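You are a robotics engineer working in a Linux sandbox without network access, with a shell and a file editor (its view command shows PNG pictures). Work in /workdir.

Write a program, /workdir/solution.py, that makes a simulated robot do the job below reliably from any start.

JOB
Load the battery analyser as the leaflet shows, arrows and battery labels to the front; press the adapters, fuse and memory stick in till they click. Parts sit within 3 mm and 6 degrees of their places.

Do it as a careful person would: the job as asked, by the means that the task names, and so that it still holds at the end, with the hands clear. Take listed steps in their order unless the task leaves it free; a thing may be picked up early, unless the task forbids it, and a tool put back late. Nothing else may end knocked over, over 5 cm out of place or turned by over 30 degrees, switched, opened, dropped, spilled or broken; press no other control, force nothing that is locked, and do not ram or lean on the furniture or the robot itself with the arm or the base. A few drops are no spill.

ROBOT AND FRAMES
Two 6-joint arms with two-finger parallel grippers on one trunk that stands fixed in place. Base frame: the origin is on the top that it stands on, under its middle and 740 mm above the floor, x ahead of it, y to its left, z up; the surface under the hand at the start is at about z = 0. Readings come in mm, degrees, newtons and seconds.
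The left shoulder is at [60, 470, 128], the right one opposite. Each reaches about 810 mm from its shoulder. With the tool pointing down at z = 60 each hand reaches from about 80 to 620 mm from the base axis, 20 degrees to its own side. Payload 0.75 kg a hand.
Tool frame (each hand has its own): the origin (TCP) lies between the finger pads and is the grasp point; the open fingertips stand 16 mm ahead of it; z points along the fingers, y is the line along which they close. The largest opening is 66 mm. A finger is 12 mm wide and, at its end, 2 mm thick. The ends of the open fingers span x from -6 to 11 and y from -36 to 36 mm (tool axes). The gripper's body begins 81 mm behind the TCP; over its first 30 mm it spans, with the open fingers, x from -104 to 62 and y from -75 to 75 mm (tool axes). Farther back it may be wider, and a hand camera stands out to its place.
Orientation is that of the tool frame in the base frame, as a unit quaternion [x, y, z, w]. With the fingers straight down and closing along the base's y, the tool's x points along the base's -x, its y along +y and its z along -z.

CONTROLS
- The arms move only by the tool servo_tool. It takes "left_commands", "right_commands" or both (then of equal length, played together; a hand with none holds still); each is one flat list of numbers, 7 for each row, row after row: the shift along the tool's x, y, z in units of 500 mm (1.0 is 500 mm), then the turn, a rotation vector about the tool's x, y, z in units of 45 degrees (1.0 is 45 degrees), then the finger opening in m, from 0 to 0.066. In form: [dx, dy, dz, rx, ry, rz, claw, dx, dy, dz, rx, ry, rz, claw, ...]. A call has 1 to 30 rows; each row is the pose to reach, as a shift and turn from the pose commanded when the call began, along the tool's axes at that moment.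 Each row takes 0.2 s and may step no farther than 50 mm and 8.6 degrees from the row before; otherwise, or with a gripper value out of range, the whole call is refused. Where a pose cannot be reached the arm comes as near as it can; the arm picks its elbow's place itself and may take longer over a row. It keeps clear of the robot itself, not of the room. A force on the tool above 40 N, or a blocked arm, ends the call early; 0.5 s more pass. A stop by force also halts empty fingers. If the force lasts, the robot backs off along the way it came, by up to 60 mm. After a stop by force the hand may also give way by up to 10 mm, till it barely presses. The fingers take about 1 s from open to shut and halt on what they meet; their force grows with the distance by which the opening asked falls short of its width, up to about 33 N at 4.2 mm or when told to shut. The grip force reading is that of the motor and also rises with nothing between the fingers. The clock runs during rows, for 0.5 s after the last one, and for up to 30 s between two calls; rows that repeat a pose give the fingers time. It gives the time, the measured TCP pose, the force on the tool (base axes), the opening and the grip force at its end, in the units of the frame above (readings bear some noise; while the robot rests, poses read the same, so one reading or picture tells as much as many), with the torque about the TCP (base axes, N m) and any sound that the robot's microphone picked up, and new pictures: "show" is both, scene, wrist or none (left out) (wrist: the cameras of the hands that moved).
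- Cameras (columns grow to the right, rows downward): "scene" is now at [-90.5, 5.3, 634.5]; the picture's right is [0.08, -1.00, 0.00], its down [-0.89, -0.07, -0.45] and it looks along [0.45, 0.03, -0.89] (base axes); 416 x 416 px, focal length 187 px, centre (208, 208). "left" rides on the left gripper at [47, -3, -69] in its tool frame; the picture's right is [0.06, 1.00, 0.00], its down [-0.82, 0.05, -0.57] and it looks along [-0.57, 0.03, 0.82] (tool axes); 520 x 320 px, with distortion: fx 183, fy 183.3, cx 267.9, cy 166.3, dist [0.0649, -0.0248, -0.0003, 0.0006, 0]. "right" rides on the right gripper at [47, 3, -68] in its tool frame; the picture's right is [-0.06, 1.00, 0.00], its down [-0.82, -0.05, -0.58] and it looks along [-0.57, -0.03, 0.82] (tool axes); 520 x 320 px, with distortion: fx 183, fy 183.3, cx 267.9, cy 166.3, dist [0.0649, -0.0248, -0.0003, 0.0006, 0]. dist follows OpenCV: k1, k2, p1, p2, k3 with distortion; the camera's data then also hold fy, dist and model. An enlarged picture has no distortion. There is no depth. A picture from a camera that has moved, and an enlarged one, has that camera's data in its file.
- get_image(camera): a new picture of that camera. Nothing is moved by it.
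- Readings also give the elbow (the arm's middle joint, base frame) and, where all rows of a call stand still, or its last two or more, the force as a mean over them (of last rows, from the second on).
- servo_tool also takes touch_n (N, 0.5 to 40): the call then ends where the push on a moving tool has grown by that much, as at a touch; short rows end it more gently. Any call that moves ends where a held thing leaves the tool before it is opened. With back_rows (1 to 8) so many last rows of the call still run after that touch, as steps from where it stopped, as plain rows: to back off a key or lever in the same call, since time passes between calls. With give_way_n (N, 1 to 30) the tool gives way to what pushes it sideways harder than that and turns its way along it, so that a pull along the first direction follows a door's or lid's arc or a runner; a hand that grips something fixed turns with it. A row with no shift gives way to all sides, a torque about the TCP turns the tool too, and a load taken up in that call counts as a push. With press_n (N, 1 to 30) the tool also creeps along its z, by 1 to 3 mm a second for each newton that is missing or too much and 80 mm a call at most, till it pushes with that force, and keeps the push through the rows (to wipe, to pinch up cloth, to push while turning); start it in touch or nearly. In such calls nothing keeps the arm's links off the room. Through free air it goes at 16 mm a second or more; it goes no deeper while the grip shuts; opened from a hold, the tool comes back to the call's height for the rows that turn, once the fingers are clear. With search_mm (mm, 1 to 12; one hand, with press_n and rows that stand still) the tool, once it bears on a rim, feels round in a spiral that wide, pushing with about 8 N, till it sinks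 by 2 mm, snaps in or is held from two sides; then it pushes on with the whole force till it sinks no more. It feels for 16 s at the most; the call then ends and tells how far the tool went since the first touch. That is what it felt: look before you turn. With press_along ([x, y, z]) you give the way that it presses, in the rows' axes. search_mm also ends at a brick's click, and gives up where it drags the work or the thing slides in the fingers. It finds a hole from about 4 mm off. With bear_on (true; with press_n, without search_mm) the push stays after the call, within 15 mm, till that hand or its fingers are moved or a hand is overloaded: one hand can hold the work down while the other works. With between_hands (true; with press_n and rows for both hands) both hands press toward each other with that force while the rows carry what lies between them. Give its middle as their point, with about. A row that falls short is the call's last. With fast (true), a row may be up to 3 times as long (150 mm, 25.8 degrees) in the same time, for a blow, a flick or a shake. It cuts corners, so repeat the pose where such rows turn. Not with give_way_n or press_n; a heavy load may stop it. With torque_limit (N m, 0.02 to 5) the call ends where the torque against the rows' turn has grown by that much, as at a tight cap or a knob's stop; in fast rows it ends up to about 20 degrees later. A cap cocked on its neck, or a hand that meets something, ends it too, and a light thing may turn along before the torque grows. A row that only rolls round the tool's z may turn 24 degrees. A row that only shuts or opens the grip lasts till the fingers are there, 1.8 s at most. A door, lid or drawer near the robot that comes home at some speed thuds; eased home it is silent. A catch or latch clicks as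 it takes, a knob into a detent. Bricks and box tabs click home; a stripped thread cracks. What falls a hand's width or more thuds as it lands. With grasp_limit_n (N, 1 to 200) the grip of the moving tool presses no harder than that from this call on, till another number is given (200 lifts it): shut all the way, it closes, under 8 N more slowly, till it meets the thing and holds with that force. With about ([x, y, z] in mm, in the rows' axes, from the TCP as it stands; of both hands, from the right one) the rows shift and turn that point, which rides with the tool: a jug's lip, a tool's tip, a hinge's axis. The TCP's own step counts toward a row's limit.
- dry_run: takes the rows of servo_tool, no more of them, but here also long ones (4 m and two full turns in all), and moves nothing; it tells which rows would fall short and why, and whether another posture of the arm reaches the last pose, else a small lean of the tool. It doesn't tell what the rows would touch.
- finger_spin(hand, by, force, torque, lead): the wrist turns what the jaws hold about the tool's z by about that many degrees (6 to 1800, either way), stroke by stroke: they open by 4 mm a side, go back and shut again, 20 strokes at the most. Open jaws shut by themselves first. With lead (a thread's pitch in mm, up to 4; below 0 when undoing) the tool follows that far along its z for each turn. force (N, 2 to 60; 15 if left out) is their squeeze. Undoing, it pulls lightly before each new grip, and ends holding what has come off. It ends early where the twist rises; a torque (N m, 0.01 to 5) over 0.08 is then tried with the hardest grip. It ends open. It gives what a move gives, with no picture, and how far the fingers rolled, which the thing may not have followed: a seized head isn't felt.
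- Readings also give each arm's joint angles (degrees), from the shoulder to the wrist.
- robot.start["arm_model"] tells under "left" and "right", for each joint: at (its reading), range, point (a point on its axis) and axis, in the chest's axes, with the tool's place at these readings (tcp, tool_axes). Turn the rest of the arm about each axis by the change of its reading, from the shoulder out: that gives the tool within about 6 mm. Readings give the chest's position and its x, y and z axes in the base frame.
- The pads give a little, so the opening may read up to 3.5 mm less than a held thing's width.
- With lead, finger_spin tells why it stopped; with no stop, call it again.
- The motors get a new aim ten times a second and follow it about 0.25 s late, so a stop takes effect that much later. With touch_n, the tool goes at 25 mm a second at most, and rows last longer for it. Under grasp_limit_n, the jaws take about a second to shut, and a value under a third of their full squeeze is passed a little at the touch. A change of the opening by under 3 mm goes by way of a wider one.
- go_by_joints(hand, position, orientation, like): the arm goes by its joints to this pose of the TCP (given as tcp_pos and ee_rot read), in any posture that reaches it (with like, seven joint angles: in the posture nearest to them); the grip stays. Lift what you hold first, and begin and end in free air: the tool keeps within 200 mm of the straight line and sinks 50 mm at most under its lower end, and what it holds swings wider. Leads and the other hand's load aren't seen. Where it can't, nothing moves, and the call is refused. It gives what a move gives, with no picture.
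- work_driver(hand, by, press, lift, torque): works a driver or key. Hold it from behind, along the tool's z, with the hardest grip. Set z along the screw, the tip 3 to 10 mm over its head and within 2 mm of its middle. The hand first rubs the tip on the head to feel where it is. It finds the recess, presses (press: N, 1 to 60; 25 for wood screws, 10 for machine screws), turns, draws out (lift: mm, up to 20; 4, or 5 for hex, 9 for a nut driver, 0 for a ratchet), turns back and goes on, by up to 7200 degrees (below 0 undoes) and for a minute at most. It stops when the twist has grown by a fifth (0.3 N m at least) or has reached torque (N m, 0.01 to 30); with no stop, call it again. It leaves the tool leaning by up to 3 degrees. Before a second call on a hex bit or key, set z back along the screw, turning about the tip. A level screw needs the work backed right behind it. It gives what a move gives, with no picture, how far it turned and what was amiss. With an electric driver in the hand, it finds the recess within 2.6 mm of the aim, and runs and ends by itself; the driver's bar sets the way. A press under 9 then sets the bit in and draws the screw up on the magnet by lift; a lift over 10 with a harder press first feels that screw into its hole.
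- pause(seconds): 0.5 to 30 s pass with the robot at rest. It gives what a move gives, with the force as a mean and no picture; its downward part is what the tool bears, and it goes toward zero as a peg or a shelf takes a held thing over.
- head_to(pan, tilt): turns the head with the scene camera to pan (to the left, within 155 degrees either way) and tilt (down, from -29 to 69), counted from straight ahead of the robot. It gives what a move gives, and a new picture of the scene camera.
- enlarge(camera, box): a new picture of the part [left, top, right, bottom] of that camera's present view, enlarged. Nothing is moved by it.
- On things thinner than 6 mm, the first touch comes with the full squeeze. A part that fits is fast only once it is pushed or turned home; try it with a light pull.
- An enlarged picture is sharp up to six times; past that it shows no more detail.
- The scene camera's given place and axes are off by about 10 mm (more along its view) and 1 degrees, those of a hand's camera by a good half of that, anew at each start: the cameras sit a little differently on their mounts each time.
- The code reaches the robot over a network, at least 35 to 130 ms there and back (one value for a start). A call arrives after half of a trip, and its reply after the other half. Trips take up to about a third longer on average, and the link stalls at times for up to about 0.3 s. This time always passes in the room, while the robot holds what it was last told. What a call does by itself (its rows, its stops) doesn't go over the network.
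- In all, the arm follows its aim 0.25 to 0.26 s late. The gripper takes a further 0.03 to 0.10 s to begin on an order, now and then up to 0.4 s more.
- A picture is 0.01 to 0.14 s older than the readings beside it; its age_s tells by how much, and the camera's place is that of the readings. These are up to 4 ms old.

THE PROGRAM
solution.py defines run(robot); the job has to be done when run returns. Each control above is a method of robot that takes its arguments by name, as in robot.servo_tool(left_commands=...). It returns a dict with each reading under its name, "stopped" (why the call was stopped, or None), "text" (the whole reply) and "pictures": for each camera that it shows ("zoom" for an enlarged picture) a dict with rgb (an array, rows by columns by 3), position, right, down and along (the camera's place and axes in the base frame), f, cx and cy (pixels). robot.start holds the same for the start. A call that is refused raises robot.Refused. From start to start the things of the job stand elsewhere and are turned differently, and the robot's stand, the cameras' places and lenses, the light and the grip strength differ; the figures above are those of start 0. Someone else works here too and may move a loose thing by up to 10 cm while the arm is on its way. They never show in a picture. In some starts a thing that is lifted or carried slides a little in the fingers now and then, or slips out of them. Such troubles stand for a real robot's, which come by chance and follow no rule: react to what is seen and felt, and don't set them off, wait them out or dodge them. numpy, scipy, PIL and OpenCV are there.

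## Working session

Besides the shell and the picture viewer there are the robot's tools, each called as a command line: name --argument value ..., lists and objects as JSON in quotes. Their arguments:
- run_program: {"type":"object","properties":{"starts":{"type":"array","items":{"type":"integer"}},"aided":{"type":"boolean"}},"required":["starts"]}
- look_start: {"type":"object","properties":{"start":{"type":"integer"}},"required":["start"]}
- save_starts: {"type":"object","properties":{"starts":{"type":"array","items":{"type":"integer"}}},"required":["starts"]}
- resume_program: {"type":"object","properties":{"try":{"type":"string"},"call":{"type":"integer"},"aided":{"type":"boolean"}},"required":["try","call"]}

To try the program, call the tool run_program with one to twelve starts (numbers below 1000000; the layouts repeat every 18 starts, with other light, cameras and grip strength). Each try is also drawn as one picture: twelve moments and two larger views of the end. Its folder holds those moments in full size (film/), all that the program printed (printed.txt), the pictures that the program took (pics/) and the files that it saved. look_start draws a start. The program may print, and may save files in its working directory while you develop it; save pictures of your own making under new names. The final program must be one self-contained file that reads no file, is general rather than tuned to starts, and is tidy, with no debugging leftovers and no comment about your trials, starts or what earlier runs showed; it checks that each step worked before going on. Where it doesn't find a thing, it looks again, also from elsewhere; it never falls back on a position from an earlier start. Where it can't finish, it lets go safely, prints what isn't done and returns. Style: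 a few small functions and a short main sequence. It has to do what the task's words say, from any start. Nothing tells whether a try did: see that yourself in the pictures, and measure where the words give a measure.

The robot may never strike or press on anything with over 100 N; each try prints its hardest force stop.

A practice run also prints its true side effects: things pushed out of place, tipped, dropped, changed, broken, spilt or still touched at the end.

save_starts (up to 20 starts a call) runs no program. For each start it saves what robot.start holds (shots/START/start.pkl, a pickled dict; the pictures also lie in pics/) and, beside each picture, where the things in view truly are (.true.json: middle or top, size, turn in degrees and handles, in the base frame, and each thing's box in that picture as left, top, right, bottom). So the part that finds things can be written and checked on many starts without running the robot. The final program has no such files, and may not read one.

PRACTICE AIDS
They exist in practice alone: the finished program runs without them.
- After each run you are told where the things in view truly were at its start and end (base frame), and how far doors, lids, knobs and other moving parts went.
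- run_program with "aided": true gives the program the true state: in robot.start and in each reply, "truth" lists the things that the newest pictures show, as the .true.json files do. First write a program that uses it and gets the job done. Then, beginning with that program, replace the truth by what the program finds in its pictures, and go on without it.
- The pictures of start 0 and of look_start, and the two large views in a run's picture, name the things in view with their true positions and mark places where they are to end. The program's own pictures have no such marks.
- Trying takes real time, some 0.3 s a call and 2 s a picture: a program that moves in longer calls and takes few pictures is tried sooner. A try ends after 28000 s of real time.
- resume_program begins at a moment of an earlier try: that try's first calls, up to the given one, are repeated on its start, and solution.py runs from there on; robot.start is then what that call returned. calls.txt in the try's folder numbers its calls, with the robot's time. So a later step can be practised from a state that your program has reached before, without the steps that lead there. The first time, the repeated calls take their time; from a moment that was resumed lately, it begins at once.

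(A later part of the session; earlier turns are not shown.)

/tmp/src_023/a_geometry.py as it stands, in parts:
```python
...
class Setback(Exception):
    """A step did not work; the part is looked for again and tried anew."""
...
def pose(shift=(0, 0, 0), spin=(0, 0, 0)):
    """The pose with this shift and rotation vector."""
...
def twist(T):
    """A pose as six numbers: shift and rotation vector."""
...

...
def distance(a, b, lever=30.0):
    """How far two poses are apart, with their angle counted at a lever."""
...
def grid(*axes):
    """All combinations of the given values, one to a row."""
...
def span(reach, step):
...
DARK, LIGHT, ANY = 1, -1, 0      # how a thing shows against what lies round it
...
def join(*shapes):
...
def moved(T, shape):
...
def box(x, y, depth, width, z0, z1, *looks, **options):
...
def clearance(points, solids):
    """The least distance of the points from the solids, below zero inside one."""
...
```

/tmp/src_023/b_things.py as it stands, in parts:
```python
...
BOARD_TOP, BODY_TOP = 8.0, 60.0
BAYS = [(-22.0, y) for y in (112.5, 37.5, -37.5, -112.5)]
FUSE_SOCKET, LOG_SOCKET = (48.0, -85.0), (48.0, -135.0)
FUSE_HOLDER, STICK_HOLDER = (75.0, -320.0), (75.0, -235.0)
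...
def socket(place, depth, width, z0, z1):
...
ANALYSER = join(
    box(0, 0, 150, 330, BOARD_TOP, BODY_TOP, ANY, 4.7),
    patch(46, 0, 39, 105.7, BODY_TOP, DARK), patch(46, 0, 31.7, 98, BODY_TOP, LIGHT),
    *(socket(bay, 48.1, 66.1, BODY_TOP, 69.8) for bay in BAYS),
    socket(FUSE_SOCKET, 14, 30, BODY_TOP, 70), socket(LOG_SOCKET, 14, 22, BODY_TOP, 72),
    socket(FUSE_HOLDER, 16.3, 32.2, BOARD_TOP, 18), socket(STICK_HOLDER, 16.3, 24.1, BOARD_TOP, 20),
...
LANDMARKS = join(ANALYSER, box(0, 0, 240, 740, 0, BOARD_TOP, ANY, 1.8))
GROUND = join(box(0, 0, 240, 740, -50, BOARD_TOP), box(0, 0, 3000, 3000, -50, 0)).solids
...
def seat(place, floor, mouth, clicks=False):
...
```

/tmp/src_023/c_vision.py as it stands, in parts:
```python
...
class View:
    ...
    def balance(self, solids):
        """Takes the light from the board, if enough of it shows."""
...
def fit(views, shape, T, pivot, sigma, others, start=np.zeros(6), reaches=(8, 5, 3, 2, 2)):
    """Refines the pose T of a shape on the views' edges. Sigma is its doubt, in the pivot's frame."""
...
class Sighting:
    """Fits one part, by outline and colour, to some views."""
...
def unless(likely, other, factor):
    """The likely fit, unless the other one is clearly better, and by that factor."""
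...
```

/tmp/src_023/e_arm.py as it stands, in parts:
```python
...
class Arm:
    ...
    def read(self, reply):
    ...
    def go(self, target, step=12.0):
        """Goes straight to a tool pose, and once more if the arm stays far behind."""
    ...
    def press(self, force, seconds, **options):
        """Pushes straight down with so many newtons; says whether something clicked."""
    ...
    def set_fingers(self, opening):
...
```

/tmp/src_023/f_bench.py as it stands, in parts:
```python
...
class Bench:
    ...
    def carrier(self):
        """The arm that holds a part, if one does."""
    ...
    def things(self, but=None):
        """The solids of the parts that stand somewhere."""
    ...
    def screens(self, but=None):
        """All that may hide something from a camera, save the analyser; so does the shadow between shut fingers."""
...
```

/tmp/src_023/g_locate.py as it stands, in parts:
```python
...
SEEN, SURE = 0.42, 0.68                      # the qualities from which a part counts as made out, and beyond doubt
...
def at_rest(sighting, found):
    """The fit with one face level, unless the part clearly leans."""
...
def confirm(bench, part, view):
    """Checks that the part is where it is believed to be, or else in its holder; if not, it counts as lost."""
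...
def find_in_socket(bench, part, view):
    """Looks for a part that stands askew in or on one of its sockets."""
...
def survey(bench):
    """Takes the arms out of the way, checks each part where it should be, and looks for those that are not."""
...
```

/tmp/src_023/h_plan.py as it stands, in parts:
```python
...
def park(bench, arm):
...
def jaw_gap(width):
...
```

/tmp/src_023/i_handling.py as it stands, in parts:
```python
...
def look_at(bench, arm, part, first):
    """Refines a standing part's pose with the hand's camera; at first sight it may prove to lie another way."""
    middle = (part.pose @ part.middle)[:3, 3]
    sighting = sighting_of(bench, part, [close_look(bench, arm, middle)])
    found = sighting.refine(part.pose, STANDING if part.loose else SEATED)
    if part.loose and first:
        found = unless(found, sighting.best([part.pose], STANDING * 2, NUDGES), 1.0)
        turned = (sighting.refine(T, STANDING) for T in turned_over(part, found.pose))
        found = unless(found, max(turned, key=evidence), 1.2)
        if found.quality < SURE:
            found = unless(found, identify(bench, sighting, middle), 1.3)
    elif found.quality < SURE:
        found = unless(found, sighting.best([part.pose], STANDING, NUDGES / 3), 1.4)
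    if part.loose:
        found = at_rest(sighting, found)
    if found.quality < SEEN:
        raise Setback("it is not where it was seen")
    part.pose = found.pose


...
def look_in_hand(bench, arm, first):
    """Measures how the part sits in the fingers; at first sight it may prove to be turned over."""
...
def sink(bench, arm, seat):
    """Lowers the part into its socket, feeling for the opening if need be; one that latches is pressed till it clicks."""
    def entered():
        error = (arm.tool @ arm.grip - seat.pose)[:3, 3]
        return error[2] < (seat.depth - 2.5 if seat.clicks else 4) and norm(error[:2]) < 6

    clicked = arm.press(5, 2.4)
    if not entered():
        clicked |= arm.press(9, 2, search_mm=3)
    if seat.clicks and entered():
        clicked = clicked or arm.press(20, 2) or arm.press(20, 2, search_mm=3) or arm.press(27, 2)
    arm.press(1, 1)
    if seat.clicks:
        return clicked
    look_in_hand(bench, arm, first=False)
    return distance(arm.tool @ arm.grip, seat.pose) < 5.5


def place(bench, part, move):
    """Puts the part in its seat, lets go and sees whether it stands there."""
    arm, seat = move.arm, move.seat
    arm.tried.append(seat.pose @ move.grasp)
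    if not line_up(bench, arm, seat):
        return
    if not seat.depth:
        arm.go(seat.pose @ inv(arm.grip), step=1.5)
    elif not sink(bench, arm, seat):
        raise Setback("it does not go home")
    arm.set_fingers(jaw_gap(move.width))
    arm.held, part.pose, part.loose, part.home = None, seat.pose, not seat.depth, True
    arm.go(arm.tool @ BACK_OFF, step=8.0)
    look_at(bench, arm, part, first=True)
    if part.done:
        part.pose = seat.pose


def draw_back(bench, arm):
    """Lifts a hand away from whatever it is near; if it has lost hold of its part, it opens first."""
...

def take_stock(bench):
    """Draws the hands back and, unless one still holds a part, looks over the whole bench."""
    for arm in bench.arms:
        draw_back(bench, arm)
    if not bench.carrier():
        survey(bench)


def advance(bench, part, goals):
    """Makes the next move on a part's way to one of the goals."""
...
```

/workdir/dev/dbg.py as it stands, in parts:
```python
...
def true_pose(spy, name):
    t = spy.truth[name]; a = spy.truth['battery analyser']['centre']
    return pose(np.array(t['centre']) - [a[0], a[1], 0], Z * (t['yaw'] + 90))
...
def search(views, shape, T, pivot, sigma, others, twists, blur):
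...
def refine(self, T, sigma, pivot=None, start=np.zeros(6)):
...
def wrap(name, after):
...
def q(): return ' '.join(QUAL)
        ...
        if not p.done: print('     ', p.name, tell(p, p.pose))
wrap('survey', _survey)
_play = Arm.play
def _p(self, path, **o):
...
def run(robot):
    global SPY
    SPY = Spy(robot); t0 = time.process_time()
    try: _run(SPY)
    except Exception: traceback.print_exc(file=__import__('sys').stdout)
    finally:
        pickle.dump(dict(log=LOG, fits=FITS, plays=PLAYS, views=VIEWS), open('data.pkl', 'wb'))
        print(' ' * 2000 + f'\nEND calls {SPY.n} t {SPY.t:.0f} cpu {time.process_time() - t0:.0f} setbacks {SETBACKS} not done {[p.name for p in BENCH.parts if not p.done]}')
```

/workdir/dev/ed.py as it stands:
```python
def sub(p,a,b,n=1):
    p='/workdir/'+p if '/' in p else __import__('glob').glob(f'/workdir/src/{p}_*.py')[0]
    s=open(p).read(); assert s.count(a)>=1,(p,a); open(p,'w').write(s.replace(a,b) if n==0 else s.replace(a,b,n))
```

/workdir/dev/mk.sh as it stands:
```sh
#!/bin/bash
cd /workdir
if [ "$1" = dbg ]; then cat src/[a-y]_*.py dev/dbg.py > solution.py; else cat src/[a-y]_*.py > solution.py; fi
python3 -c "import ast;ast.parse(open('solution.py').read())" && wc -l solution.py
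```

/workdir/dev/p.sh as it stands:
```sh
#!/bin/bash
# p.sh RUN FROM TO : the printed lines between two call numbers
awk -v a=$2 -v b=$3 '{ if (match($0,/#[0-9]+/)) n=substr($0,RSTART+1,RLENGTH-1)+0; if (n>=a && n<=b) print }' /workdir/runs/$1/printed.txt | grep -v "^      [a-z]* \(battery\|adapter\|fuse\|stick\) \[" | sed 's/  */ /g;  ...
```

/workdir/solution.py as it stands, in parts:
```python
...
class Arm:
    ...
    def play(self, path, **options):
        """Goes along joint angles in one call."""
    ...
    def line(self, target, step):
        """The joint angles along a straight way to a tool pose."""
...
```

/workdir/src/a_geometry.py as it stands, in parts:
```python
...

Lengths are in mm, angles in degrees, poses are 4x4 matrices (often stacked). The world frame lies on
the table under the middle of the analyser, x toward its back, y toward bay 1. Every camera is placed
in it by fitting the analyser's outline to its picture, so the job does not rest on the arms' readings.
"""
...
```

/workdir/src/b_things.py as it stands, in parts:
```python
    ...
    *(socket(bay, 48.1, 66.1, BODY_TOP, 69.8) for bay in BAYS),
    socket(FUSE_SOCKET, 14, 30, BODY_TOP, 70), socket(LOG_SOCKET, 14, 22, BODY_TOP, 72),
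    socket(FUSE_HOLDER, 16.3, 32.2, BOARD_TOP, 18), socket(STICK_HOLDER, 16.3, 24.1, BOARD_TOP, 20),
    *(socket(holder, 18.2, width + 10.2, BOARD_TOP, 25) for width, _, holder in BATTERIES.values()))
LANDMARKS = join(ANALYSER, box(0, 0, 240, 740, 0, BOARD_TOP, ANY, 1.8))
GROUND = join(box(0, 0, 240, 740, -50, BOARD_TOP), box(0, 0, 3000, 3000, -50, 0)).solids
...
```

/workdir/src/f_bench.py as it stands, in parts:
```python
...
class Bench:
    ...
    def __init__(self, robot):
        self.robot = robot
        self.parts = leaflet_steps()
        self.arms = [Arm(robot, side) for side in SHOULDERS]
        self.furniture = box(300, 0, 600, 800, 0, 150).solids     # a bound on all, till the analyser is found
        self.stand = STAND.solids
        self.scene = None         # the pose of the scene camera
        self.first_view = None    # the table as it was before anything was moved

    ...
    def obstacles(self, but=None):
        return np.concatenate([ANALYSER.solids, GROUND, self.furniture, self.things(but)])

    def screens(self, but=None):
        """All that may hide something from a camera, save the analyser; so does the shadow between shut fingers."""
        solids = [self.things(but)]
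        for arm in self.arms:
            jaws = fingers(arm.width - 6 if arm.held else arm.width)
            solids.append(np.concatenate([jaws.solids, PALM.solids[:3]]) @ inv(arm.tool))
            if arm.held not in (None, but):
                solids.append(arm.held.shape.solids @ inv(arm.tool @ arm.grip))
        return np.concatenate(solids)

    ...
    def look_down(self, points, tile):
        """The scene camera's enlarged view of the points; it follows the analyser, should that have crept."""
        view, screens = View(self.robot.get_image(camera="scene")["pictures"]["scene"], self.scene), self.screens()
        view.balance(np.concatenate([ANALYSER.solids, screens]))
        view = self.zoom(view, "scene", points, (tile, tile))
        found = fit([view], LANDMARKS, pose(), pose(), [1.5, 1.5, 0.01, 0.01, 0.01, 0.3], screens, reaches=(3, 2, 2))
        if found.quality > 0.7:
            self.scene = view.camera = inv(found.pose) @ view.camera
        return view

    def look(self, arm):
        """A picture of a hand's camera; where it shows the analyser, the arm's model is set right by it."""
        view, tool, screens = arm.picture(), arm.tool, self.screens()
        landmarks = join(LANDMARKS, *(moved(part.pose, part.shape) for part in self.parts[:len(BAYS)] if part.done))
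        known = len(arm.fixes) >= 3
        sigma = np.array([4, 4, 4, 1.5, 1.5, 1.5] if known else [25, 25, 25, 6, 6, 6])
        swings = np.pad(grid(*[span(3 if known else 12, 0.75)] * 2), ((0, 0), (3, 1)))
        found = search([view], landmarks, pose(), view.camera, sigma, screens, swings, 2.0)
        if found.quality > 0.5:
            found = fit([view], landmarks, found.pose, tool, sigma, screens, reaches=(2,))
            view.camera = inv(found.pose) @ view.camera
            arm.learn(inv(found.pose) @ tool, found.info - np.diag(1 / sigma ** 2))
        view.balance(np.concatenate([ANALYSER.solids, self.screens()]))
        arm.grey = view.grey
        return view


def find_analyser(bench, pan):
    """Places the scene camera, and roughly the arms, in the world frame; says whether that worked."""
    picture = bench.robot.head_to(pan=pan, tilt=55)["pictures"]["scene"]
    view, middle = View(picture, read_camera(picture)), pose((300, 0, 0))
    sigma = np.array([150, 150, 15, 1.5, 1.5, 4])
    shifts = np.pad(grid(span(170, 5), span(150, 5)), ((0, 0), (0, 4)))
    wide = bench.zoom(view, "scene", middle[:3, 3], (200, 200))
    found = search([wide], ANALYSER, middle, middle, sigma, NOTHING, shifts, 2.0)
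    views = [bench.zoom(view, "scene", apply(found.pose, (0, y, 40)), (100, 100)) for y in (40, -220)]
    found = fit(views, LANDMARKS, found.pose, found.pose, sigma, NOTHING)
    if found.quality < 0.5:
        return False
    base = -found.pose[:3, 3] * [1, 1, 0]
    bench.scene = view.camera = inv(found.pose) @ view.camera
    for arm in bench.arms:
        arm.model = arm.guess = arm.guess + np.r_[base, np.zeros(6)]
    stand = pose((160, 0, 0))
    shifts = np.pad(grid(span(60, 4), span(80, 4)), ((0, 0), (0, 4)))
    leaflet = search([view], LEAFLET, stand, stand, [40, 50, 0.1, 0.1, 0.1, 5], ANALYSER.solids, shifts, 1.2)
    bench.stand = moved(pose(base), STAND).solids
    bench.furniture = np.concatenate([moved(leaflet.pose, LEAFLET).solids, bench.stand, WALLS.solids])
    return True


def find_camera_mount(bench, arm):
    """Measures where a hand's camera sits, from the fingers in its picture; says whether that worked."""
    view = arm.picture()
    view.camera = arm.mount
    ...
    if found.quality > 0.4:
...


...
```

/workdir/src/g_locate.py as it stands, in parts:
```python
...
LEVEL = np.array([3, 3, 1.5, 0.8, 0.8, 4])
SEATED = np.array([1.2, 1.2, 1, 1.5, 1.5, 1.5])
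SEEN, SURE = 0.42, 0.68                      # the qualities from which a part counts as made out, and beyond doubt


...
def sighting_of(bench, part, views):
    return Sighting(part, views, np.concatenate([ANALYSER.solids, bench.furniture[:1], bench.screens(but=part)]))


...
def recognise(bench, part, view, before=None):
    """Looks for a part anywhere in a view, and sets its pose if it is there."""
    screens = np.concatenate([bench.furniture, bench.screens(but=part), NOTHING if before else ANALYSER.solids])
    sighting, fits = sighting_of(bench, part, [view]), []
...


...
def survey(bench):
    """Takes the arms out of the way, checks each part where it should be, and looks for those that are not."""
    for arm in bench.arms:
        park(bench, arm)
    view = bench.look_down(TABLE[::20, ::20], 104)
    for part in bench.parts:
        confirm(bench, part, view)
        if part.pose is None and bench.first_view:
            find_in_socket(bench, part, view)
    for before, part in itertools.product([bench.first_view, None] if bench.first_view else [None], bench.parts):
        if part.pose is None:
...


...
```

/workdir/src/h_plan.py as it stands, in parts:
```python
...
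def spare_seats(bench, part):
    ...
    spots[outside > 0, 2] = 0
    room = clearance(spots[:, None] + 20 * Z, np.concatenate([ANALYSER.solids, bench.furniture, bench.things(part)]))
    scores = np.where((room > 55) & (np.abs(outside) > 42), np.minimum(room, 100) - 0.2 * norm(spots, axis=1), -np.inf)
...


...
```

```bash
cd /workdir; cat > /tmp/e1.py <<'EOF'
exec(open('/workdir/dev/ed.py').read())
sub('a','''The world frame lies on
the table under the middle of the analyser, x toward its back, y toward bay 1. Every camera is placed
in it by fitting the analyser's outline to its picture, so the job does not rest on the arms' readings.''',
'''The world frame lies on
the table under the middle of the analyser's board, x toward its back, y toward bay 1. Every camera is
placed in it by fitting outlines to its picture, so the job does not rest on the arms' readings.''')
sub('b','''socket(LOG_SOCKET, 14, 22, BODY_TOP, 72),
    socket(FUSE_HOLDER,''','''socket(LOG_SOCKET, 14, 22, BODY_TOP, 72))
HOLDERS = join(
    socket(FUSE_HOLDER,''')
sub('b','''LANDMARKS = join(ANALYSER, box(0, 0, 240, 740, 0, BOARD_TOP, ANY, 1.8))''','''BOARD = box(0, 0, 240, 740, 0, BOARD_TOP, ANY, 1.8)''')
sub('f','''        self.furniture = box(300''','''        self.analyser = pose()    # where it stands on its board
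        self.fixtures = join(ANALYSER, HOLDERS)
        self.furniture = box(300''')
sub('f','np.concatenate([ANALYSER.solids, GROUND,','np.concatenate([self.fixtures.solids, GROUND,')
sub('f','save the analyser; so does','save the fixtures; so does')
sub('f','view.balance(np.concatenate([ANALYSER.solids, screens]))','view.balance(np.concatenate([self.fixtures.solids, screens]))')
sub('f','''        found = fit([view], LANDMARKS, pose(), pose(), [1.5, 1.5, 0.01, 0.01, 0.01, 0.3], screens, reaches=(3, 2, 2))
''','''        sigma = [1.5, 1.5, 0.01, 0.01, 0.01, 0.3]
        found = fit([view], join(self.fixtures, BOARD), pose(), pose(), sigma, screens, reaches=(3, 2, 2))
''')
sub('f','''        landmarks = join(LANDMARKS, *(moved(part.pose, part.shape) for part in self.parts[:len(BAYS)] if part.done))
''','''        adapters = [moved(part.pose, part.shape) for part in self.parts[:len(BAYS)] if part.done]
        landmarks = join(self.fixtures, BOARD, *adapters)
''')
sub('f','view.balance(np.concatenate([ANALYSER.solids, self.screens()]))','view.balance(np.concatenate([self.fixtures.solids, self.screens()]))')
sub('f','search([wide], ANALYSER, middle','search([wide], bench.fixtures, middle')
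sub('f','fit(views, LANDMARKS, found.pose','fit(views, join(bench.fixtures, BOARD), found.pose')
sub('f','''[40, 50, 0.1, 0.1, 0.1, 5], ANALYSER.solids, shifts, 1.2)''','''[40, 50, 0.1, 0.1, 0.1, 5], bench.fixtures.solids, shifts, 1.2)''')
sub('f','''def find_camera_mount''','''def follow_analyser(bench, view):
    """Should the analyser have been pushed across its board, moves its sockets and what is in them along."""
    shoves = np.insert(grid(span(100, 5), span(100, 5), span(6, 3)), [2, 2, 2], 0, axis=1)
    sigma = np.array([50, 50, 0.01, 0.01, 0.01, 10])
    found = search([view], ANALYSER, bench.analyser, bench.analyser, sigma, bench.screens(), shoves, 4.0)
    if found.quality > 0.6 and distance(found.pose, bench.analyser, 150) > 1.5:
        shove = found.pose @ inv(bench.analyser)
        for part in bench.parts:
            part.pose = shove @ part.pose if part.done else part.pose
            part.goals = [goal._replace(pose=shove @ goal.pose) for goal in part.goals]
        bench.analyser, bench.fixtures = found.pose, join(moved(found.pose, ANALYSER), HOLDERS)


def find_camera_mount''')
sub('g','''    return Sighting(part, views, np.concatenate([ANALYSER.solids, bench.furniture[:1], bench.screens(but=part)]))''',
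'''    return Sighting(part, views, np.concatenate([bench.fixtures.solids, bench.furniture[:1], bench.screens(but=part)]))''')
sub('g','NOTHING if before else ANALYSER.solids','NOTHING if before else bench.fixtures.solids')
sub('g','''    for part in bench.parts:
        confirm(bench, part, view)
        if part.pose is None and bench.first_view:
            find_in_socket(bench, part, view)
    for before, part in itertools.product([bench.first_view, None] if bench.first_view else [None], bench.parts):''',
'''    follow_analyser(bench, view)
    parts = [part for part in bench.parts if all(arm.held is not part for arm in bench.arms)]
    for part in parts:
        confirm(bench, part, view)
        if part.pose is None and bench.first_view:
            find_in_socket(bench, part, view)
    for before, part in itertools.product([bench.first_view, None] if bench.first_view else [None], parts):''')
sub('g','''    """Takes the arms out of the way, checks each part where it should be, and looks for those that are not."""
    for arm in bench.arms:
        park(bench, arm)''','''    """Takes the arms out of the way, checks each part where it should be, and looks for those that are not."""
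    for arm in bench.arms:
        draw_back(bench, arm)
        park(bench, arm)''')
sub('g','''SEATED = np.array([1.2, 1.2, 1, 1.5, 1.5, 1.5])
''','''SEATED = np.array([1.2, 1.2, 1, 1.5, 1.5, 1.5])
ADRIFT = np.array([6, 6, 8, 1.5, 1.5, 4])    # the same, should the camera not be where it is believed to be
''')
sub('h','''    room = clearance(spots[:, None] + 20 * Z, np.concatenate([ANALYSER.solids, bench.furniture, bench.things(part)]))''',
'''    solids = np.concatenate([bench.fixtures.solids, bench.furniture, bench.things(but=part)])
    room = clearance(spots[:, None] + 20 * Z, solids)''')
sub('i','''        found = at_rest(sighting, found)
    if found.quality < SEEN:''','''        found = at_rest(sighting, found)
    if not first:
        found = unless(found, sighting.refine(found.pose, ADRIFT), 1.0)
    if found.quality < SEEN:''')
sub('i','''    """Lowers the part into its socket, feeling for the opening if need be; one that latches is pressed till it clicks."""''',
'''    """Lowers the part into its socket, feeling for the opening if need be, and presses one that latches.

    Says whether it is home: a part that stands in its socket but has not clicked must be taken anew.
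    """''')
sub('i','''arm.press(20, 2) or arm.press(20, 2, search_mm=3) or arm.press(27, 2)
    arm.press(1, 1)
    if seat.clicks:
        return clicked
    look_in_hand(bench, arm, first=False)
    return distance(arm.tool @ arm.grip, seat.pose) < 5.5
''','''arm.press(20, 2) or arm.press(27, 2)
    arm.press(1, 1)
    if clicked and seat.clicks:
        return True
    look_in_hand(bench, arm, first=False)
    if distance(arm.tool @ arm.grip, seat.pose) > 5.5:
        raise Setback("it does not go in")
    return not seat.clicks
''')
sub('i','''    if not seat.depth:
        arm.go(seat.pose @ inv(arm.grip), step=1.5)
    elif not sink(bench, arm, seat):
        raise Setback("it does not go home")
    arm.set_fingers(jaw_gap(move.width))
    arm.held, part.pose, part.loose, part.home = None, seat.pose, not seat.depth, True
''','''    if seat.depth:
        part.home = sink(bench, arm, seat)
    else:
        arm.go(seat.pose @ inv(arm.grip), step=1.5)
    arm.set_fingers(jaw_gap(move.width))
    arm.held, part.pose, part.loose = None, seat.pose, not seat.depth
''')
sub('i','''def take_stock(bench):
    """Draws the hands back and, unless one still holds a part, looks over the whole bench."""
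    for arm in bench.arms:
        draw_back(bench, arm)
    if not bench.carrier():
        survey(bench)


''','')
sub('i','take_stock(bench)','survey(bench)')
sub('dev/dbg.py',"a = spy.truth['battery analyser']['centre']","a = spy.__dict__.setdefault('origin', spy.truth['battery analyser']['centre'])")
sub('dev/dbg.py',"wrap('survey', _survey)","wrap('survey', _survey)\nwrap('follow_analyser', lambda o, b, v: print(f'#{SPY.n} follow', q(), twist(b.analyser)))")
EOF
python3 /tmp/e1.py; dev/mk.sh dbg; awk 'length>120{print FILENAME": "FNR}' src/*.py; sed -n '/^def place/,/^def advance/p' src/i_handling.py
```

```text
1509 solution.py
def place(bench, part, move):
    """Puts the part in its seat, lets go and sees whether it stands there."""
    arm, seat = move.arm, move.seat
    arm.tried.append(seat.pose @ move.grasp)
    if not line_up(bench, arm, seat):
        return
    if seat.depth:
        part.home = sink(bench, arm, seat)
    else:
        arm.go(seat.pose @ inv(arm.grip), step=1.5)
    arm.set_fingers(jaw_gap(move.width))
    arm.held, part.pose, part.loose = None, seat.pose, not seat.depth
    arm.go(arm.tool @ BACK_OFF, step=8.0)
    look_at(bench, arm, part, first=True)
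    if part.done:
        part.pose = seat.pose


def draw_back(bench, arm):
    """Lifts a hand away from whatever it is near; if it has lost hold of its part, it opens first."""
    if arm.held and not arm.grips():
        arm.held = None
        arm.set_fingers(min(arm.width + 12, OPEN))
    if leeway(arm.tool, gripper_points(arm.width), bench.obstacles()) < 70:
        arm.go(LIFT @ arm.tool, step=5.0)


# ---------------------------------------------------------------- the job

MOST_TRIES = 30      # for one part


def advance(bench, part, goals):
```

```bash
cd /workdir; cat > dev/hack1.py <<'EOF'

# ---- test: a too deep grasp of the fuse, and a shove of the analyser
DONE = set()
_look_at = look_at
def look_at(bench, arm, part, first):
    _look_at(bench, arm, part, first)
    if 'fuse' in part.name and not first and 'deep' not in DONE:
        DONE.add('deep'); part.pose = pose(-6 * Z) @ part.pose
_sink = sink
def sink(bench, arm, seat):
    r = _sink(bench, arm, seat)
    print('      sink', r)
    if 'red' in arm.held.name and 'shove' not in DONE:
        DONE.add('shove'); start = arm.tool
        arm.play(arm.line(pose((-45, 20, 0)) @ start, 3.0)); print('shoved', SPY.truth['battery analyser'])
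        arm.play(arm.line(pose((22, -10, 0)) @ arm.tool, 3.0)); print('back', SPY.truth['battery analyser'])
    return r
EOF
dev/mk.sh dbg; cat dev/hack1.py >> solution.py
```

```text
1509 solution.py
```

run_program --starts '[1]' --aided true

```text
start 1: the program ran to its end; ended at 779 s after 558 calls; force stops 0; side effects: none; picture: runs/024_start1/film.png
truly, at the start (base frame, mm): white battery middle [267.0, -184.0, 36.0], turned -90.0 degrees; black battery middle [192.0, -269.0, 41.0], turned -90.0 degrees; green battery middle [267.0, -269.0, 35.0], turned -90.0 degrees; orange battery middle [192.0, -184.0, 39.0], turned -90.0 degrees; blue adapter middle [288.0, 361.0, 22.0], turned 33.0 degrees; red adapter middle [18.0, 270.0, 14.0], turned -68.0 degrees; yellow adapter middle [240.0, 476.0, 14.0], turned 154.0 degrees; grey adapter middle [392.0, 393.0, 21.0], turned 34.0 degrees; memory stick middle [342.0, -184.0, 34.0], turned -90.0 degrees; blade fuse middle [423.0, -340.0, 14.0], turned -161.0 degrees; battery analyser middle [267.0, 51.0, 40.0], turned -90.0 degrees; analyser leaflet middle [522.0, 32.0, 133.0], turned -92.0 degrees; analyser board middle [267.0, 51.0, 12.0], turned -90.0 degrees
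truly, at the end (base frame, mm): white battery middle [242.0, 167.0, 100.0], turned -90.0 degrees; black battery middle [242.0, 93.0, 105.0], turned -90.0 degrees; green battery middle [242.0, 17.0, 99.0], turned -90.0 degrees; orange battery middle [243.0, -58.0, 103.0], turned -90.0 degrees; blue adapter middle [242.0, 167.0, 74.0], turned -90.0 degrees; red adapter middle [242.0, 92.0, 74.0], turned -90.0 degrees; yellow adapter middle [243.0, 17.0, 74.0], turned -90.0 degrees; grey adapter middle [243.0, -58.0, 74.0], turned -90.0 degrees; memory stick middle [314.0, -79.0, 86.0], turned -89.0 degrees; blade fuse middle [313.0, -30.0, 74.0], turned 89.0 degrees; battery analyser middle [264.0, 55.0, 40.0], turned -90.0 degrees
: 1} F [-4.5, -7.7, 2.7] w 7.9  []
      part at [  46.2 -130.1   84.6    1.1    0.3    0.7] true [  47. -129.   86.    1.] tilt 4
      sink True
 #547 look_at a0.79 .73/30 [  46.  -131.6   86.    -0.1    0.1    1.3] true [  47. -130.   86.    1.] tilt 3
#558 follow a0.85 [-3.3  2.8 -0.  -0.   0.   0.3]
#558 t=778 survey a0.85 .69/58 .74/55 .84/66 .76/56 .70/52 .77/77 .73/46 .79/62 .90/25 .52/19
the analyser is loaded
                                                                                                                                                                                                                                                                                                                                                                                                                                                                                                                                                                                                                                                                                                                                                                                                                                                                                                                                                                                                                                                                                                                                                                                                                                                                                 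                                                                                                                                                                                                                                                                                                                                                                                                                                                                                                                                                                                                                                                                                                                                                                                               
END calls 558 t 778 cpu 136 setbacks ['#264 it does not go in'] not done []
```

```bash
cd /workdir; dev/p.sh 024_start1 95 290 200 | grep -v "settle\|PLAN"; dev/p.sh 024_start1 425 520 200 | grep -v "settle"
```

```text
 #96 in_hand a0.76 .88/229 b.88/229 .86/136 .87/136 .70/229 [-20.8 37.7 99.4 0.4 0.6 0.1] true [-21. 37. 99. 0.] tilt 1 w 38.9
 #104 in_hand a0.75 .85/227 b.85/227 [-22. 37.6 88.2 0. -0. 0.1] true [-22. 37. 88. 0.] tilt 0 w 38.9
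 #105 left {'press_n': 5} F [1.0, 0.2, 7.9] w 38.9 []
 part at [-22.3 37.8 79.1 0. 0. 0.1] true [-22. 37. 79. 0.] tilt 0
 #106 left {'press_n': 20} F [-1.1, 6.2, 22.5] w 38.9 ['heard: snap']
 part at [-22.2 37.4 73.4 -0.6 -0.1 0.1] true [-22. 37. 74. 0.] tilt 0
 #107 left {'press_n': 1} F [-2.6, 5.9, 0.1] w 38.9 []
 part at [-22.1 37.6 73.7 -0.1 -0. 0.1] true [-22. 37. 74. 0.] tilt 0
 sink True
 #108 left {} F [25.1, -20.5, 6.3] w 39.0 ['heard: pop']
shoved {'name': 'battery analyser', 'centre': [264.0, 54.0, 40.0], 'size': [330.0, 150.0, 63.0], 'yaw': -90.0, 'tilt': 0, 'foot_top_z': [8.0, 71.0]}
back {'name': 'battery analyser', 'centre': [264.0, 54.0, 40.0], 'size': [330.0, 150.0, 63.0], 'yaw': -90.0, 'tilt': 0, 'foot_top_z': [8.0, 71.0]}
 #114 look_at a0.66 .33/176 b.89/178 [-20.6 37.4 79. -0.7 1.6 0.3] true [-24. 40. 78. 0.] tilt 1
 #117 look_at a0.71 .86/178 [-20.3 37.6 79.6 0. 2.1 0.2] true [-24. 40. 78. 0.] tilt 1
 #121 look_at a0.70 .86/182 .86/182 [-20.8 37.6 80.6 0.4 1.6 0.3] true [-24. 40. 78. 0.] tilt 1
 #131 in_hand a0.68 .64/230 b.65/230 [-21.5 37.2 104.5 -0.2 0.9 -0.1] true [-25. 40. 102. 0.] tilt 1 w 38.9
 #139 in_hand a0.66 .73/212 b.73/212 [-22.3 37.5 88.9 0.1 -0. -0.3] true [-25. 40. 87. 0.] tilt 0 w 39.0
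 #140 left {'press_n': 5} F [-1.5, 2.1, 7.0] w 39.0 []
 part at [-22.5 37.6 82. 0.2 -0.2 -0.2] true [-26. 40. 80. 0.] tilt 0
 #141 left {'press_n': 9, 'search_mm': 3} F [-0.8, 1.4, 0.3] w 39.0 ): it sank and bears again, or is held from two sides; the commanded pos ['the left tool went since the first touch: [-0.1, 0.1, -5.
 part at [-22.3 37.5 76.5 -0.3 -0.5 -0. ] true [-26. 40. 74. 0.] tilt 1
 #142 left {'press_n': 1} F [-0.2, -0.4, 4.4] w 39.0 []
 part at [-22.4 37.5 76.5 -0.3 -0.5 -0. ] true [-26. 40. 74. 0.] tilt 1
 sink True
 #146 look_at a0.68 .88/176 [-22.2 37.3 75.4 -1.5 0.1 -0.3] true [-26. 40. 75. 0.] tilt 1
 #153 look_at a0.95 .90/180 b.90/180 .89/104 .89/104 .68/180 .90/180 [-27.9 425.1 12.1 -0.3 0.5 -115.7] true [-27. 425. 14. -116.] tilt 0
 #157 look_at a0.94 .88/185 .87/185 .88/185 [-28.2 425.3 11.9 -0.4 0.5 -115.7] true [-27. 425. 14. -116.] tilt 0
 #170 in_hand a0.74 .61/216 b.61/216 .54/138 .53/138 .47/216 [-20.4 -38.2 102.1 0.3 0.5 -0.5] true [-23. -36. 100. 0.] tilt 0 w 39.1
 #178 in_hand a0.71 .56/214 b.56/214 [-21.7 -36.9 88.9 -0.1 -0.3 -0. ] true [-24. -34. 87. 0.] tilt 1 w 39.1
 #179 left {'press_n': 5} F [0.6, -1.1, 8.4] w 39.1 []
 part at [-22.6 -37.2 81.5 -0.1 -0.5 -0.2] true [-25. -35. 80. 0.] tilt 1
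 #180 left {'press_n': 20} F [-0.9, 3.8, 23.1] w 39.1 ['heard: snap']
 part at [-22.5 -37.9 75.8 -0.8 -0.7 -0.3] true [-25. -35. 74. 0.] tilt 1
 #181 left {'press_n': 1} F [-4.3, 12.1, 0.6] w 39.1 []
 part at [-22.5 -37.7 76.1 -0.3 -0.6 -0.3] true [-25. -35. 74. 0.] tilt 1
 sink True
 #185 look_at a0.77 .94/161 [-22. -37.3 74.6 -0.1 -0. -0.4] true [-25. -35. 74. 0.] tilt 1
 #189 look_at a0.93 .87/195 b.87/195 .74/109 .74/109 .67/195 [126. 342.1 20.2 13.1 6.8 122.6] true [125. 342. 21. 124.] tilt 13
 #193 look_at a0.93 .83/200 .83/200 [126.1 342.2 19.9 12.9 6.6 122.6] true [125. 342. 21. 124.] tilt 13
 #204 in_hand a0.69 .68/231 b.68/231 .62/145 .63/145 .52/231 [-22.4 -115.6 100.2 1.4 1. -0.4] true [-26. -113. 99. 0.] tilt 1 w 38.8
 #211 in_hand a0.75 .77/202 b.77/202 [-22.7 -112.1 90. -0.2 -0.3 -0.1] true [-26. -110. 89. 0.] tilt 1 w 38.8
 #212 left {'press_n': 5} F [0.6, 1.8, 6.9] w 38.8 []
 part at [-21.8 -112. 79.5 -0.3 -0.6 -0.3] true [-25. -110. 79. 0.] tilt 1
 #213 left {'press_n': 20} F [-1.3, 9.4, 21.2] w 38.8 ['heard: snap']
 part at [-21.7 -112.6 74.1 -1.1 -0.8 -0.3] true [-25. -110. 74. 0.] tilt 1
 #214 left {'press_n': 1} F [-5.2, 13.9, 1.9] w 38.8 []
 part at [-21.5 -112.5 74.3 -0.6 -0.6 -0.2] true [-25. -110. 74. 0.] tilt 1
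 sink True
 #218 look_at a0.73 .81/175 [-22.1 -112.3 74.2 -0.1 0.4 0.1] true [-25. -110. 74. 0.] tilt 1
 #223 look_at a0.86 .95/44 [0.1 -235.1 35.5 0. 0.2 -0.3] true [0. -235. 36. 0.] tilt 0
 #227 look_at a0.80 .91/30 .93/31 [-0.2 -235. 34.7 0.3 0.4 0. ] true [0. -235. 36. 0.] tilt 0
 #239 in_hand a0.62 .54/97 b.64/106 [-20.2 111.3 128.4 2.6 0.3 1.8] true [-23. 111. 133. 0.] tilt 1 w 4.7
 #246 in_hand a0.72 .32/96 b.49/83 [-19.2 113.4 113.8 0.6 0.7 -1.1] true [-24. 112. 123. -2.] tilt 3 w 4.7
 #252 in_hand a0.73 .49/107 b.48/107 [-21.6 113.2 129.9 -0.5 0.5 -0.4] true [-27. 112. 139. -1.] tilt 5 w 4.7
 #258 in_hand a0.72 .47/102 b.47/102 [-22.3 112.7 120.9 0.3 -0.5 -0.1] true [-27. 112. 130. 0.] tilt 4 w 4.7
 #259 right {'press_n': 5} F [5.7, 18.1, 1.7] w 4.7 []
 part at [-21.3 116.8 95.6 1.5 -0.8 0.2] true [-27. 116. 104. 0.] tilt 3
 #260 right {'press_n': 1} F [4.4, 12.3, 3.4] w 4.7 []
 part at [-21.1 116.7 93.3 1.6 -0.5 0.1] true [-27. 116. 102. 0.] tilt 3
 #264 in_hand a0.70 .53/63 b.53/63 [-22.7 117.1 93.3 2.4 -0.9 0.3] true [-27. 116. 102. 0.] tilt 3 w 4.7
white battery: it does not go in
#277 follow a0.86 [-3.3 2.8 -0. -0. 0. 0.3]
#277 t=418 survey a0.86 .91/80 .93/84 .93/85 .89/81 .80/65 .73/40 .82/54 .73/26 .74/17
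 white battery None
 #284 in_hand a0.76 .30/98 b.80/74 [-28.2 111.7 135.6 -7.1 0.1 0.4] true [-29. 111. 136. 0.] tilt 6 w 4.7
 #290 in_hand a0.76 .71/95 b.69/89 [-25.9 114.5 139.2 0.2 -0.4 0. ] true [-26. 114. 139. 0.] tilt 2 w 4.7
END calls 558 t 778 cpu 136 setbacks ['#264 it does not go in'] not done []
 #429 in_hand a0.80 .86/133 b.86/135 [-24.2 -108.6 125.7 0.4 -0.2 0.5] true [-24. -108. 126. 0.] tilt 0 w 4.6
 #434 in_hand a0.78 .87/129 b.85/133 [-24.5 -109.6 121.6 0.1 0.3 0.3] true [-24. -109. 122. 0.] tilt 1 w 4.6
 #435 right {'press_n': 5} F [0.5, -1.6, 16.0] w 4.6 []
 part at [-23.9 -109.3 101.9 0.2 0.2 0.4] true [-24. -108. 103. 0.] tilt 1
 #436 right {'press_n': 1} F [-3.1, -7.5, -0.8] w 4.6 []
 part at [-24.8 -109.8 102.2 0.1 0.5 0.5] true [-24. -109. 103. 0.] tilt 1
 #440 in_hand a0.79 .86/74 b.87/74 [-24.3 -110. 101.8 -0.5 0.6 0.5] true [-24. -109. 103. 0.] tilt 1 w 4.6
 sink True
 #444 look_at a0.83 1.01/44 [-24.8 -109.7 102.3 -0.1 -0.2 0. ] true [-25. -109. 103. 0.] tilt 1
#444 t=636 PLAN blade fuse right w 9.0 z [-0.17, -0.05, -0.98] -> [45.2 -81.9 60. -0. -0. -179.7] z [-0.0, 0.17, -0.98] q [57. 25. 82. 8. 63. 141.]
 #448 look_at a0.77 .13/37 b.97/40 .40/63 .40/63 .97/40 .98/39 [157. -393. 15. -0.4 -0.4 -70.5] true [156. -391. 14. -71.] tilt 0
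 #452 look_at a0.78 .78/39 .81/39 .95/40 [156.7 -394.6 21.1 -0.4 0.2 -70.5] true [156. -391. 14. -71.] tilt 0
#458 t=660 PLAN blade fuse right w 8.5 z [-0.18, -0.06, -0.98] -> [45.2 -81.9 60. -0. -0. -179.7] z [-0.0, 0.17, -0.98] q [58. 26. 82. 7. 62. 142.]
 #465 in_hand a0.79 .42/49 b.67/48 .20/60 .20/60 .67/48 [45.4 -82.2 109.4 2.3 1. -179.6] true [46. -82. 110. 180.] tilt 1 w 7.5
 #471 in_hand a0.83 .79/46 b.79/46 [45.1 -82.1 88.9 0.2 1.4 -179.7] true [45. -82. 90. 180.] tilt 2 w 7.5
 #472 right {'press_n': 5} F [-0.8, -2.1, 8.6] w 7.5 []
 part at [45.8 -81.5 78.4 -0.2 1.5 -179.6] true [46. -81. 80. 180.] tilt 2
 #473 right {'press_n': 20} F [-3.7, -8.9, 22.9] w 7.5 []
 part at [45.6 -81.6 75.1 0.1 2.2 -179.6] true [46. -81. 77. 180.] tilt 2
 #474 right {'press_n': 27} F [-5.2, -10.1, 30.6] w 7.5 []
 part at [45.8 -81.4 75. 0.3 2.7 -179.7] true [46. -81. 76. 180.] tilt 1
 #475 right {'press_n': 1} F [-4.2, -7.7, 0.7] w 7.5 []
 part at [45.8 -81.3 75.3 -0.2 1.8 -179.6] true [46. -81. 77. 180.] tilt 2
 #479 in_hand a0.76 .72/39 b.73/42 [45.3 -81.5 75.5 0.1 2.4 -179.6] true [46. -81. 77. 180.] tilt 2 w 7.5
 sink False
 #483 look_at a0.79 .99/40 [45.2 -81.9 74.1 0.2 0.4 -179.4] true [46. -81. 77. 180.] tilt 2
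#483 t=690 PLAN blade fuse right w 9.0 z [-0.0, 0.26, -0.96] -> [45.2 -81.9 60. -0. -0. -179.7] z [-0.0, 0.26, -0.97] q [56. 23. 86. 11. 57. 138.]
 #486 look_at a0.83 1.01/36 [45.2 -81.8 74.1 -0.6 0.3 -179.6] true [46. -81. 77. 180.] tilt 2
 #490 look_at a0.84 .96/35 1.01/35 [45.4 -81.7 75.6 -0.3 1.1 -179.4] true [46. -81. 77. 180.] tilt 2
#495 t=709 PLAN blade fuse right w 8.8 z [-0.01, 0.26, -0.97] -> [45.2 -81.9 60. -0. -0. -179.7] z [-0.0, 0.26, -0.97] q [56. 23. 86. 11. 57. 138.]
 #501 in_hand a0.81 .71/59 b.76/59 [45.1 -82.5 104.5 0.3 -0.1 -179.3] true [46. -82. 105. 180.] tilt 2 w 7.8
 #507 in_hand a0.84 .73/58 b.74/58 [44.9 -81.7 87.3 -0.2 -0.2 -179.9] true [45. -81. 88. 180.] tilt 2 w 7.8
 #508 right {'press_n': 5} F [0.0, -0.8, 8.5] w 7.8 []
 part at [45.5 -81.7 78.2 -0.1 -0.1 -179.9] true [46. -81. 80. 180.] tilt 2
 #509 right {'press_n': 20} F [-3.7, -9.7, 22.5] w 7.8 ['heard: snap']
 part at [45.8 -81.7 72.2 -0.1 0.8 -180. ] true [46. -81. 74. 180.] tilt 2
 #510 right {'press_n': 1} F [-4.6, -8.0, 0.6] w 7.8 []
 part at [45.6 -81.6 72.5 0.4 -0.2 179.9] true [46. -81. 74. 179.] tilt 2
 sink True
 #514 look_at a0.78 .94/36 [44.8 -81.6 73.9 0.8 0.3 179.8] true [46. -81. 74. 179.] tilt 1
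#514 t=728 PLAN memory stick right w 9.0 z [-0.0, 0.09, -1.0] -> [45.5 -131.9 60. -0. 0. 0.3] z [-0.0, 0.09, -1.0] q [55. 19. 86. 5. 69. 141.]
 #517 look_at a0.80 .85/28 [75.2 -235.7 34.1 0.4 -0.1 -0.2] true [75. -234. 34. 0.] tilt 0
```

```bash
cd /workdir; grep -h -o "heard: [a-z, ]*" runs/*/printed.txt | sort | uniq -c; grep -n "heard: .*pop" runs/*/printed.txt | cut -c1-170; grep -c . runs/023_start*/calls.txt; dev/p.sh 023_start14 495 530 200; dev/p.sh 023_start2 170 200 200; dev/p.sh 023_start0 262 290 200
```

```text
      2 heard: pop
    135 heard: snap
runs/015_start5/printed.txt:66:   #162 left {} F [0.3, -1.6, -7.1] w 39.0 None ['heard: pop']
runs/024_start1/printed.txt:49:   #108 left {} F [25.1, -20.5, 6.3] w 39.0  ['heard: pop']
runs/023_start0/calls.txt:677
runs/023_start1/calls.txt:825
runs/023_start13/calls.txt:402
runs/023_start14/calls.txt:971
runs/023_start17/calls.txt:536
runs/023_start2/calls.txt:630
#500 t=539 PLAN blade fuse right w 28.8 z [0.08, -0.03, -1.0] -> [-166. -153. 4.5 0. -90. 0. ] z [-0.09, 0.0, -1.0] q [68. 19. 107. 5. 58. 67.]
 #505 look_at a0.75 .03/64 b.05/64 .00/65 .00/65 .04/64 b.11/62 b.14/57 .07/52 .07/52 .15/56 .14/57 .14/57 .04/64 [139.9 -278.8 4.5 117.4 -18.9 117.3] true [189. -340. 5. -18.] tilt 90
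blade fuse: it is not where it was seen
#517 t=601 survey .67/62 .74/58 .86/70 .77/60 .65/59 .74/82 .78/50 .81/65 .04/30 .05/25 b.07/27 .79/20 b.70/28 b.70/28 .21/28 .21/28 .70/28 .69/29 .68/29
END calls 971 t 905 cpu 224 setbacks ['#505 it is not where it was seen'] not done []
 #175 in_hand a0.85 .70/292 b.70/292 [-178.7 27.6 18.3 0.5 -0.4 -90. ] true [-177. 28. 19. -90.] tilt 2 w 39.0
 #180 look_at a0.78 .20/170 b.21/170 .08/90 .08/90 .10/170 b.20/65 b.21/64 .20/64 .20/64 .20/64 .20/64 .20/64 .20/170 [-180. 27. 14. -0. -0. -90.] true [-179. 27. 14. -90.] tilt 0
blue adapter: it is not where it was seen
#191 t=162 survey .81/108 .93/95 .79/76 .74/105 .64/52 .75/73 .68/44 .77/60 .69/34 .73/19
#194 t=162 PLAN blue adapter left w 40.0 z [-0.0, 0.0, -1.0] -> [-22. 112.5 60. 0. 0. 0. ] z [-0.0, -0.0, -1.0] q [-47. 17. 94. 0. 71. 44.]
 #198 look_at a0.00 .84/176 b.84/176 .82/95 .82/95 .62/176 .84/176 [-179.4 26.5 14.5 -0.6 0.6 -89.8] true [-179. 27. 14. -90.] tilt 0
END calls 630 t 731 cpu 141 setbacks ['#180 it is not where it was seen'] not done []
 #262 right {'press_n': 20} F [-1.9, -5.1, 22.0] w 38.9 ['heard: snap']
 part at [-22.1 -37.2 74.1 0.7 -0.5 0.2] true [-22. -38. 74. 0.] tilt 0
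 #263 right {'press_n': 1} F [-5.0, -8.6, 2.7] w 38.9 []
 part at [-22.1 -37.2 74.2 0.2 -0.2 0.3] true [-22. -38. 74. 0.] tilt 0
 #267 look_at a0.85 .90/154 [-22.1 -37.4 73.8 0.8 -0.3 0.3] true [-22. -38. 74. 0.] tilt 0
#267 t=317 PLAN grey adapter left w 40.0 z [-0.41, -0.07, -0.91] -> [-22. -112.5 60. 0. 0. 0. ] z [0.0, -0.42, -0.91] q [-65. 44. 53. -10. 63. -152.]
 #272 look_at a0.88 .00/175 b.00/175 .00/90 .00/90 .00/175 b.16/71 b.16/71 .16/71 .16/71 .16/71 .16/71 .16/71 .00/175 [-8.5 424.4 15.7 0.3 -0.2 -79.8] true [46. 482. 14. -83.] tilt 0
grey adapter: it is not where it was seen
#283 t=337 survey .90/81 .92/93 .89/76 .00/84 b.30/111 .66/47 .78/65 .69/40 .81/54 .62/27 .71/17 b.77/78 b.77/78 .67/48 .67/48 .61/79 .76/78 .76/78
#283 t=337 PLAN grey adapter left w 40.0 z [-0.42, -0.04, -0.91] -> [-22. -112.5 60. 0. 0. 0. ] z [0.0, -0.42, -0.91] q [-65. 44. 53. -10. 63. -152.]
 #286 look_at a0.89 .57/175 b.98/175 .90/90 .90/90 .76/175 .98/175 [46.5 485.6 13.9 0.2 0.3 -82.9] true [46. 482. 14. -83.] tilt 0
 #290 look_at a0.88 .93/177 .93/177 [46.8 486.1 13.7 0.4 0.2 -82.9] true [46. 482. 14. -83.] tilt 0
END calls 677 t 787 cpu 159 setbacks ['#272 it is not where it was seen'] not done []
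```

```bash
cd /workdir; dev/p.sh 023_start2 30 200 200 | head -60; python3 dev/v.py 023_start2:180 023_start2:198; cat dev/w.py
```

```text
#31 calibrate right a0.78 a0.89 a0.80 a0.88 [-307.9 -523.2 127.7 -0.1 -0.1 -0.1 1.2 -0.7 4.9] [52.5 5.1 -71.5 -26. -28.7 90. ]
#40 t=54 survey .64/52 .75/73 .69/44 .77/60 .02/24 .73/19 b.80/95 b.80/95 .73/58 .72/58 .64/96 .80/95 .79/95 b.93/95 b.93/95 .90/53 .90/53 .76/96 .93/96 .91/95 b.80/76 b.80/76 .76/49 .76/49 .63/76 .80
#144 t=54 PLAN blue adapter left w 40.0 z [-0.18, 0.18, -0.97] -> [-180. 27. 0. -0. -0. -90.] z [-0.26, 0.0, -0.97] q [-62. 26. 94. -14. 70. -54.]
 #147 look_at a0.93 .87/170 b.87/170 .81/90 .81/90 .64/170 .87/170 [-172. 407.2 12.7 -0.3 0.1 -133.9] true [-171. 407. 14. -134.] tilt 0
 #151 look_at a0.94 .81/162 .80/164 [-172.4 407.8 12.4 -0.5 0.8 -133.6] true [-171. 407. 14. -134.] tilt 0
#158 t=120 PLAN blue adapter left w 40.0 z [-0.2, 0.19, -0.96] -> [-180. 27. 0. -0. -0. -90.] z [-0.26, 0.0, -0.97] q [-62. 26. 94. -14. 70. -54.]
 #165 in_hand a0.85 .62/301 b.69/303 .59/149 .59/149 .41/302 [-179.8 25.5 28.6 3.7 -4.4 -90.1] true [-178. 26. 28. -90.] tilt 7 w 39.0
 settle x6 [0.5 0.3 0.9]
 #175 in_hand a0.85 .70/292 b.70/292 [-178.7 27.6 18.3 0.5 -0.4 -90. ] true [-177. 28. 19. -90.] tilt 2 w 39.0
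 #180 look_at a0.78 .20/170 b.21/170 .08/90 .08/90 .10/170 b.20/65 b.21/64 .20/64 .20/64 .20/64 .20/64 .20/64 .20/170 [-180. 27. 14. -0. -0. -90.] true [-179. 27. 14. -90.] tilt 0
blue adapter: it is not where it was seen
#191 t=162 survey .81/108 .93/95 .79/76 .74/105 .64/52 .75/73 .68/44 .77/60 .69/34 .73/19
#194 t=162 PLAN blue adapter left w 40.0 z [-0.0, 0.0, -1.0] -> [-22. 112.5 60. 0. 0. 0. ] z [-0.0, -0.0, -1.0] q [-47. 17. 94. 0. 71. 44.]
 #198 look_at a0.00 .84/176 b.84/176 .82/95 .82/95 .62/176 .84/176 [-179.4 26.5 14.5 -0.6 0.6 -89.8] true [-179. 27. 14. -90.] tilt 0
END calls 630 t 731 cpu 141 setbacks ['#180 it is not where it was seen'] not done []
023_start2:180 blue adapter px/mm 2.4 edge 0.41 ext 170 col [0.05 0.02]
023_start2:198 blue adapter px/mm 2.6 edge 0.86 ext 176 col [0.76 0.12]
exec(open('/workdir/dev/show.py').read().split("if __name__")[0])
# w.py run:n ... the whole wrist view (get_image just before fit n) with the analyser drawn
def whole(run,d,n):
    f=[f for f in d['fits'] if f['n']==int(n)][0]
    cam=view_of(d,f['views'][0]).camera
    calls=[(i,kw['camera']) for i,(c,kw,r) in enumerate(d['log'],1) if c=='get_image' and kw['camera']!='scene']
    k=max(j for j,(i,s) in enumerate(calls) if i<=int(n))
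    png=sorted([p for p in glob.glob(f'/workdir/runs/{run}*/pics/*.png') if p.endswith(('left.png','right.png')) and '/000_' not in p],key=lambda p:int(os.path.basename(p).split('_')[0]))[k]
    pic=json.load(open(png[:-3]+'json')); pic['rgb']=cv2.imread(png)[...,::-1]
    p=PARTS[f['part']]
    return View(pic,cam),np.concatenate([f['others'][len(ANALYSER.solids):],p.shape.solids@inv(f['pose'])]),f
if __name__=='__main__':
  ims=[]
  for a in sys.argv[1:]:
    run,n=a.split(':'); v,o,f=whole(run,load_run(run),n)
    ims.append(draw(v,ANALYSER,o,scale=2.5))
  sheet(ims,'/workdir/view/a.png',1)
```

View /workdir/view/a.png

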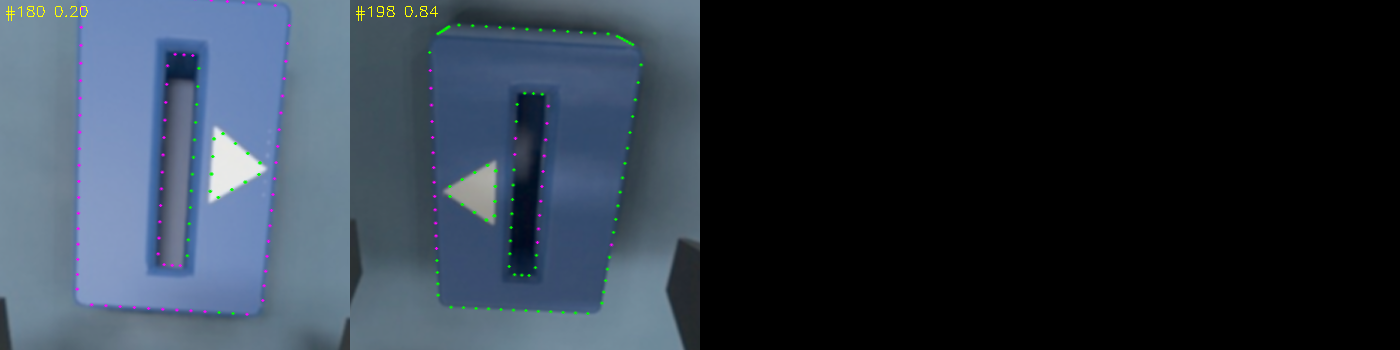

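```bash
cd /workdir; sed -i "s/print(' ' \* 2000 + f'/print(' ' * 3000 + f'/" dev/dbg.py; dev/mk.sh dbg
```

```text
1509 solution.py
```

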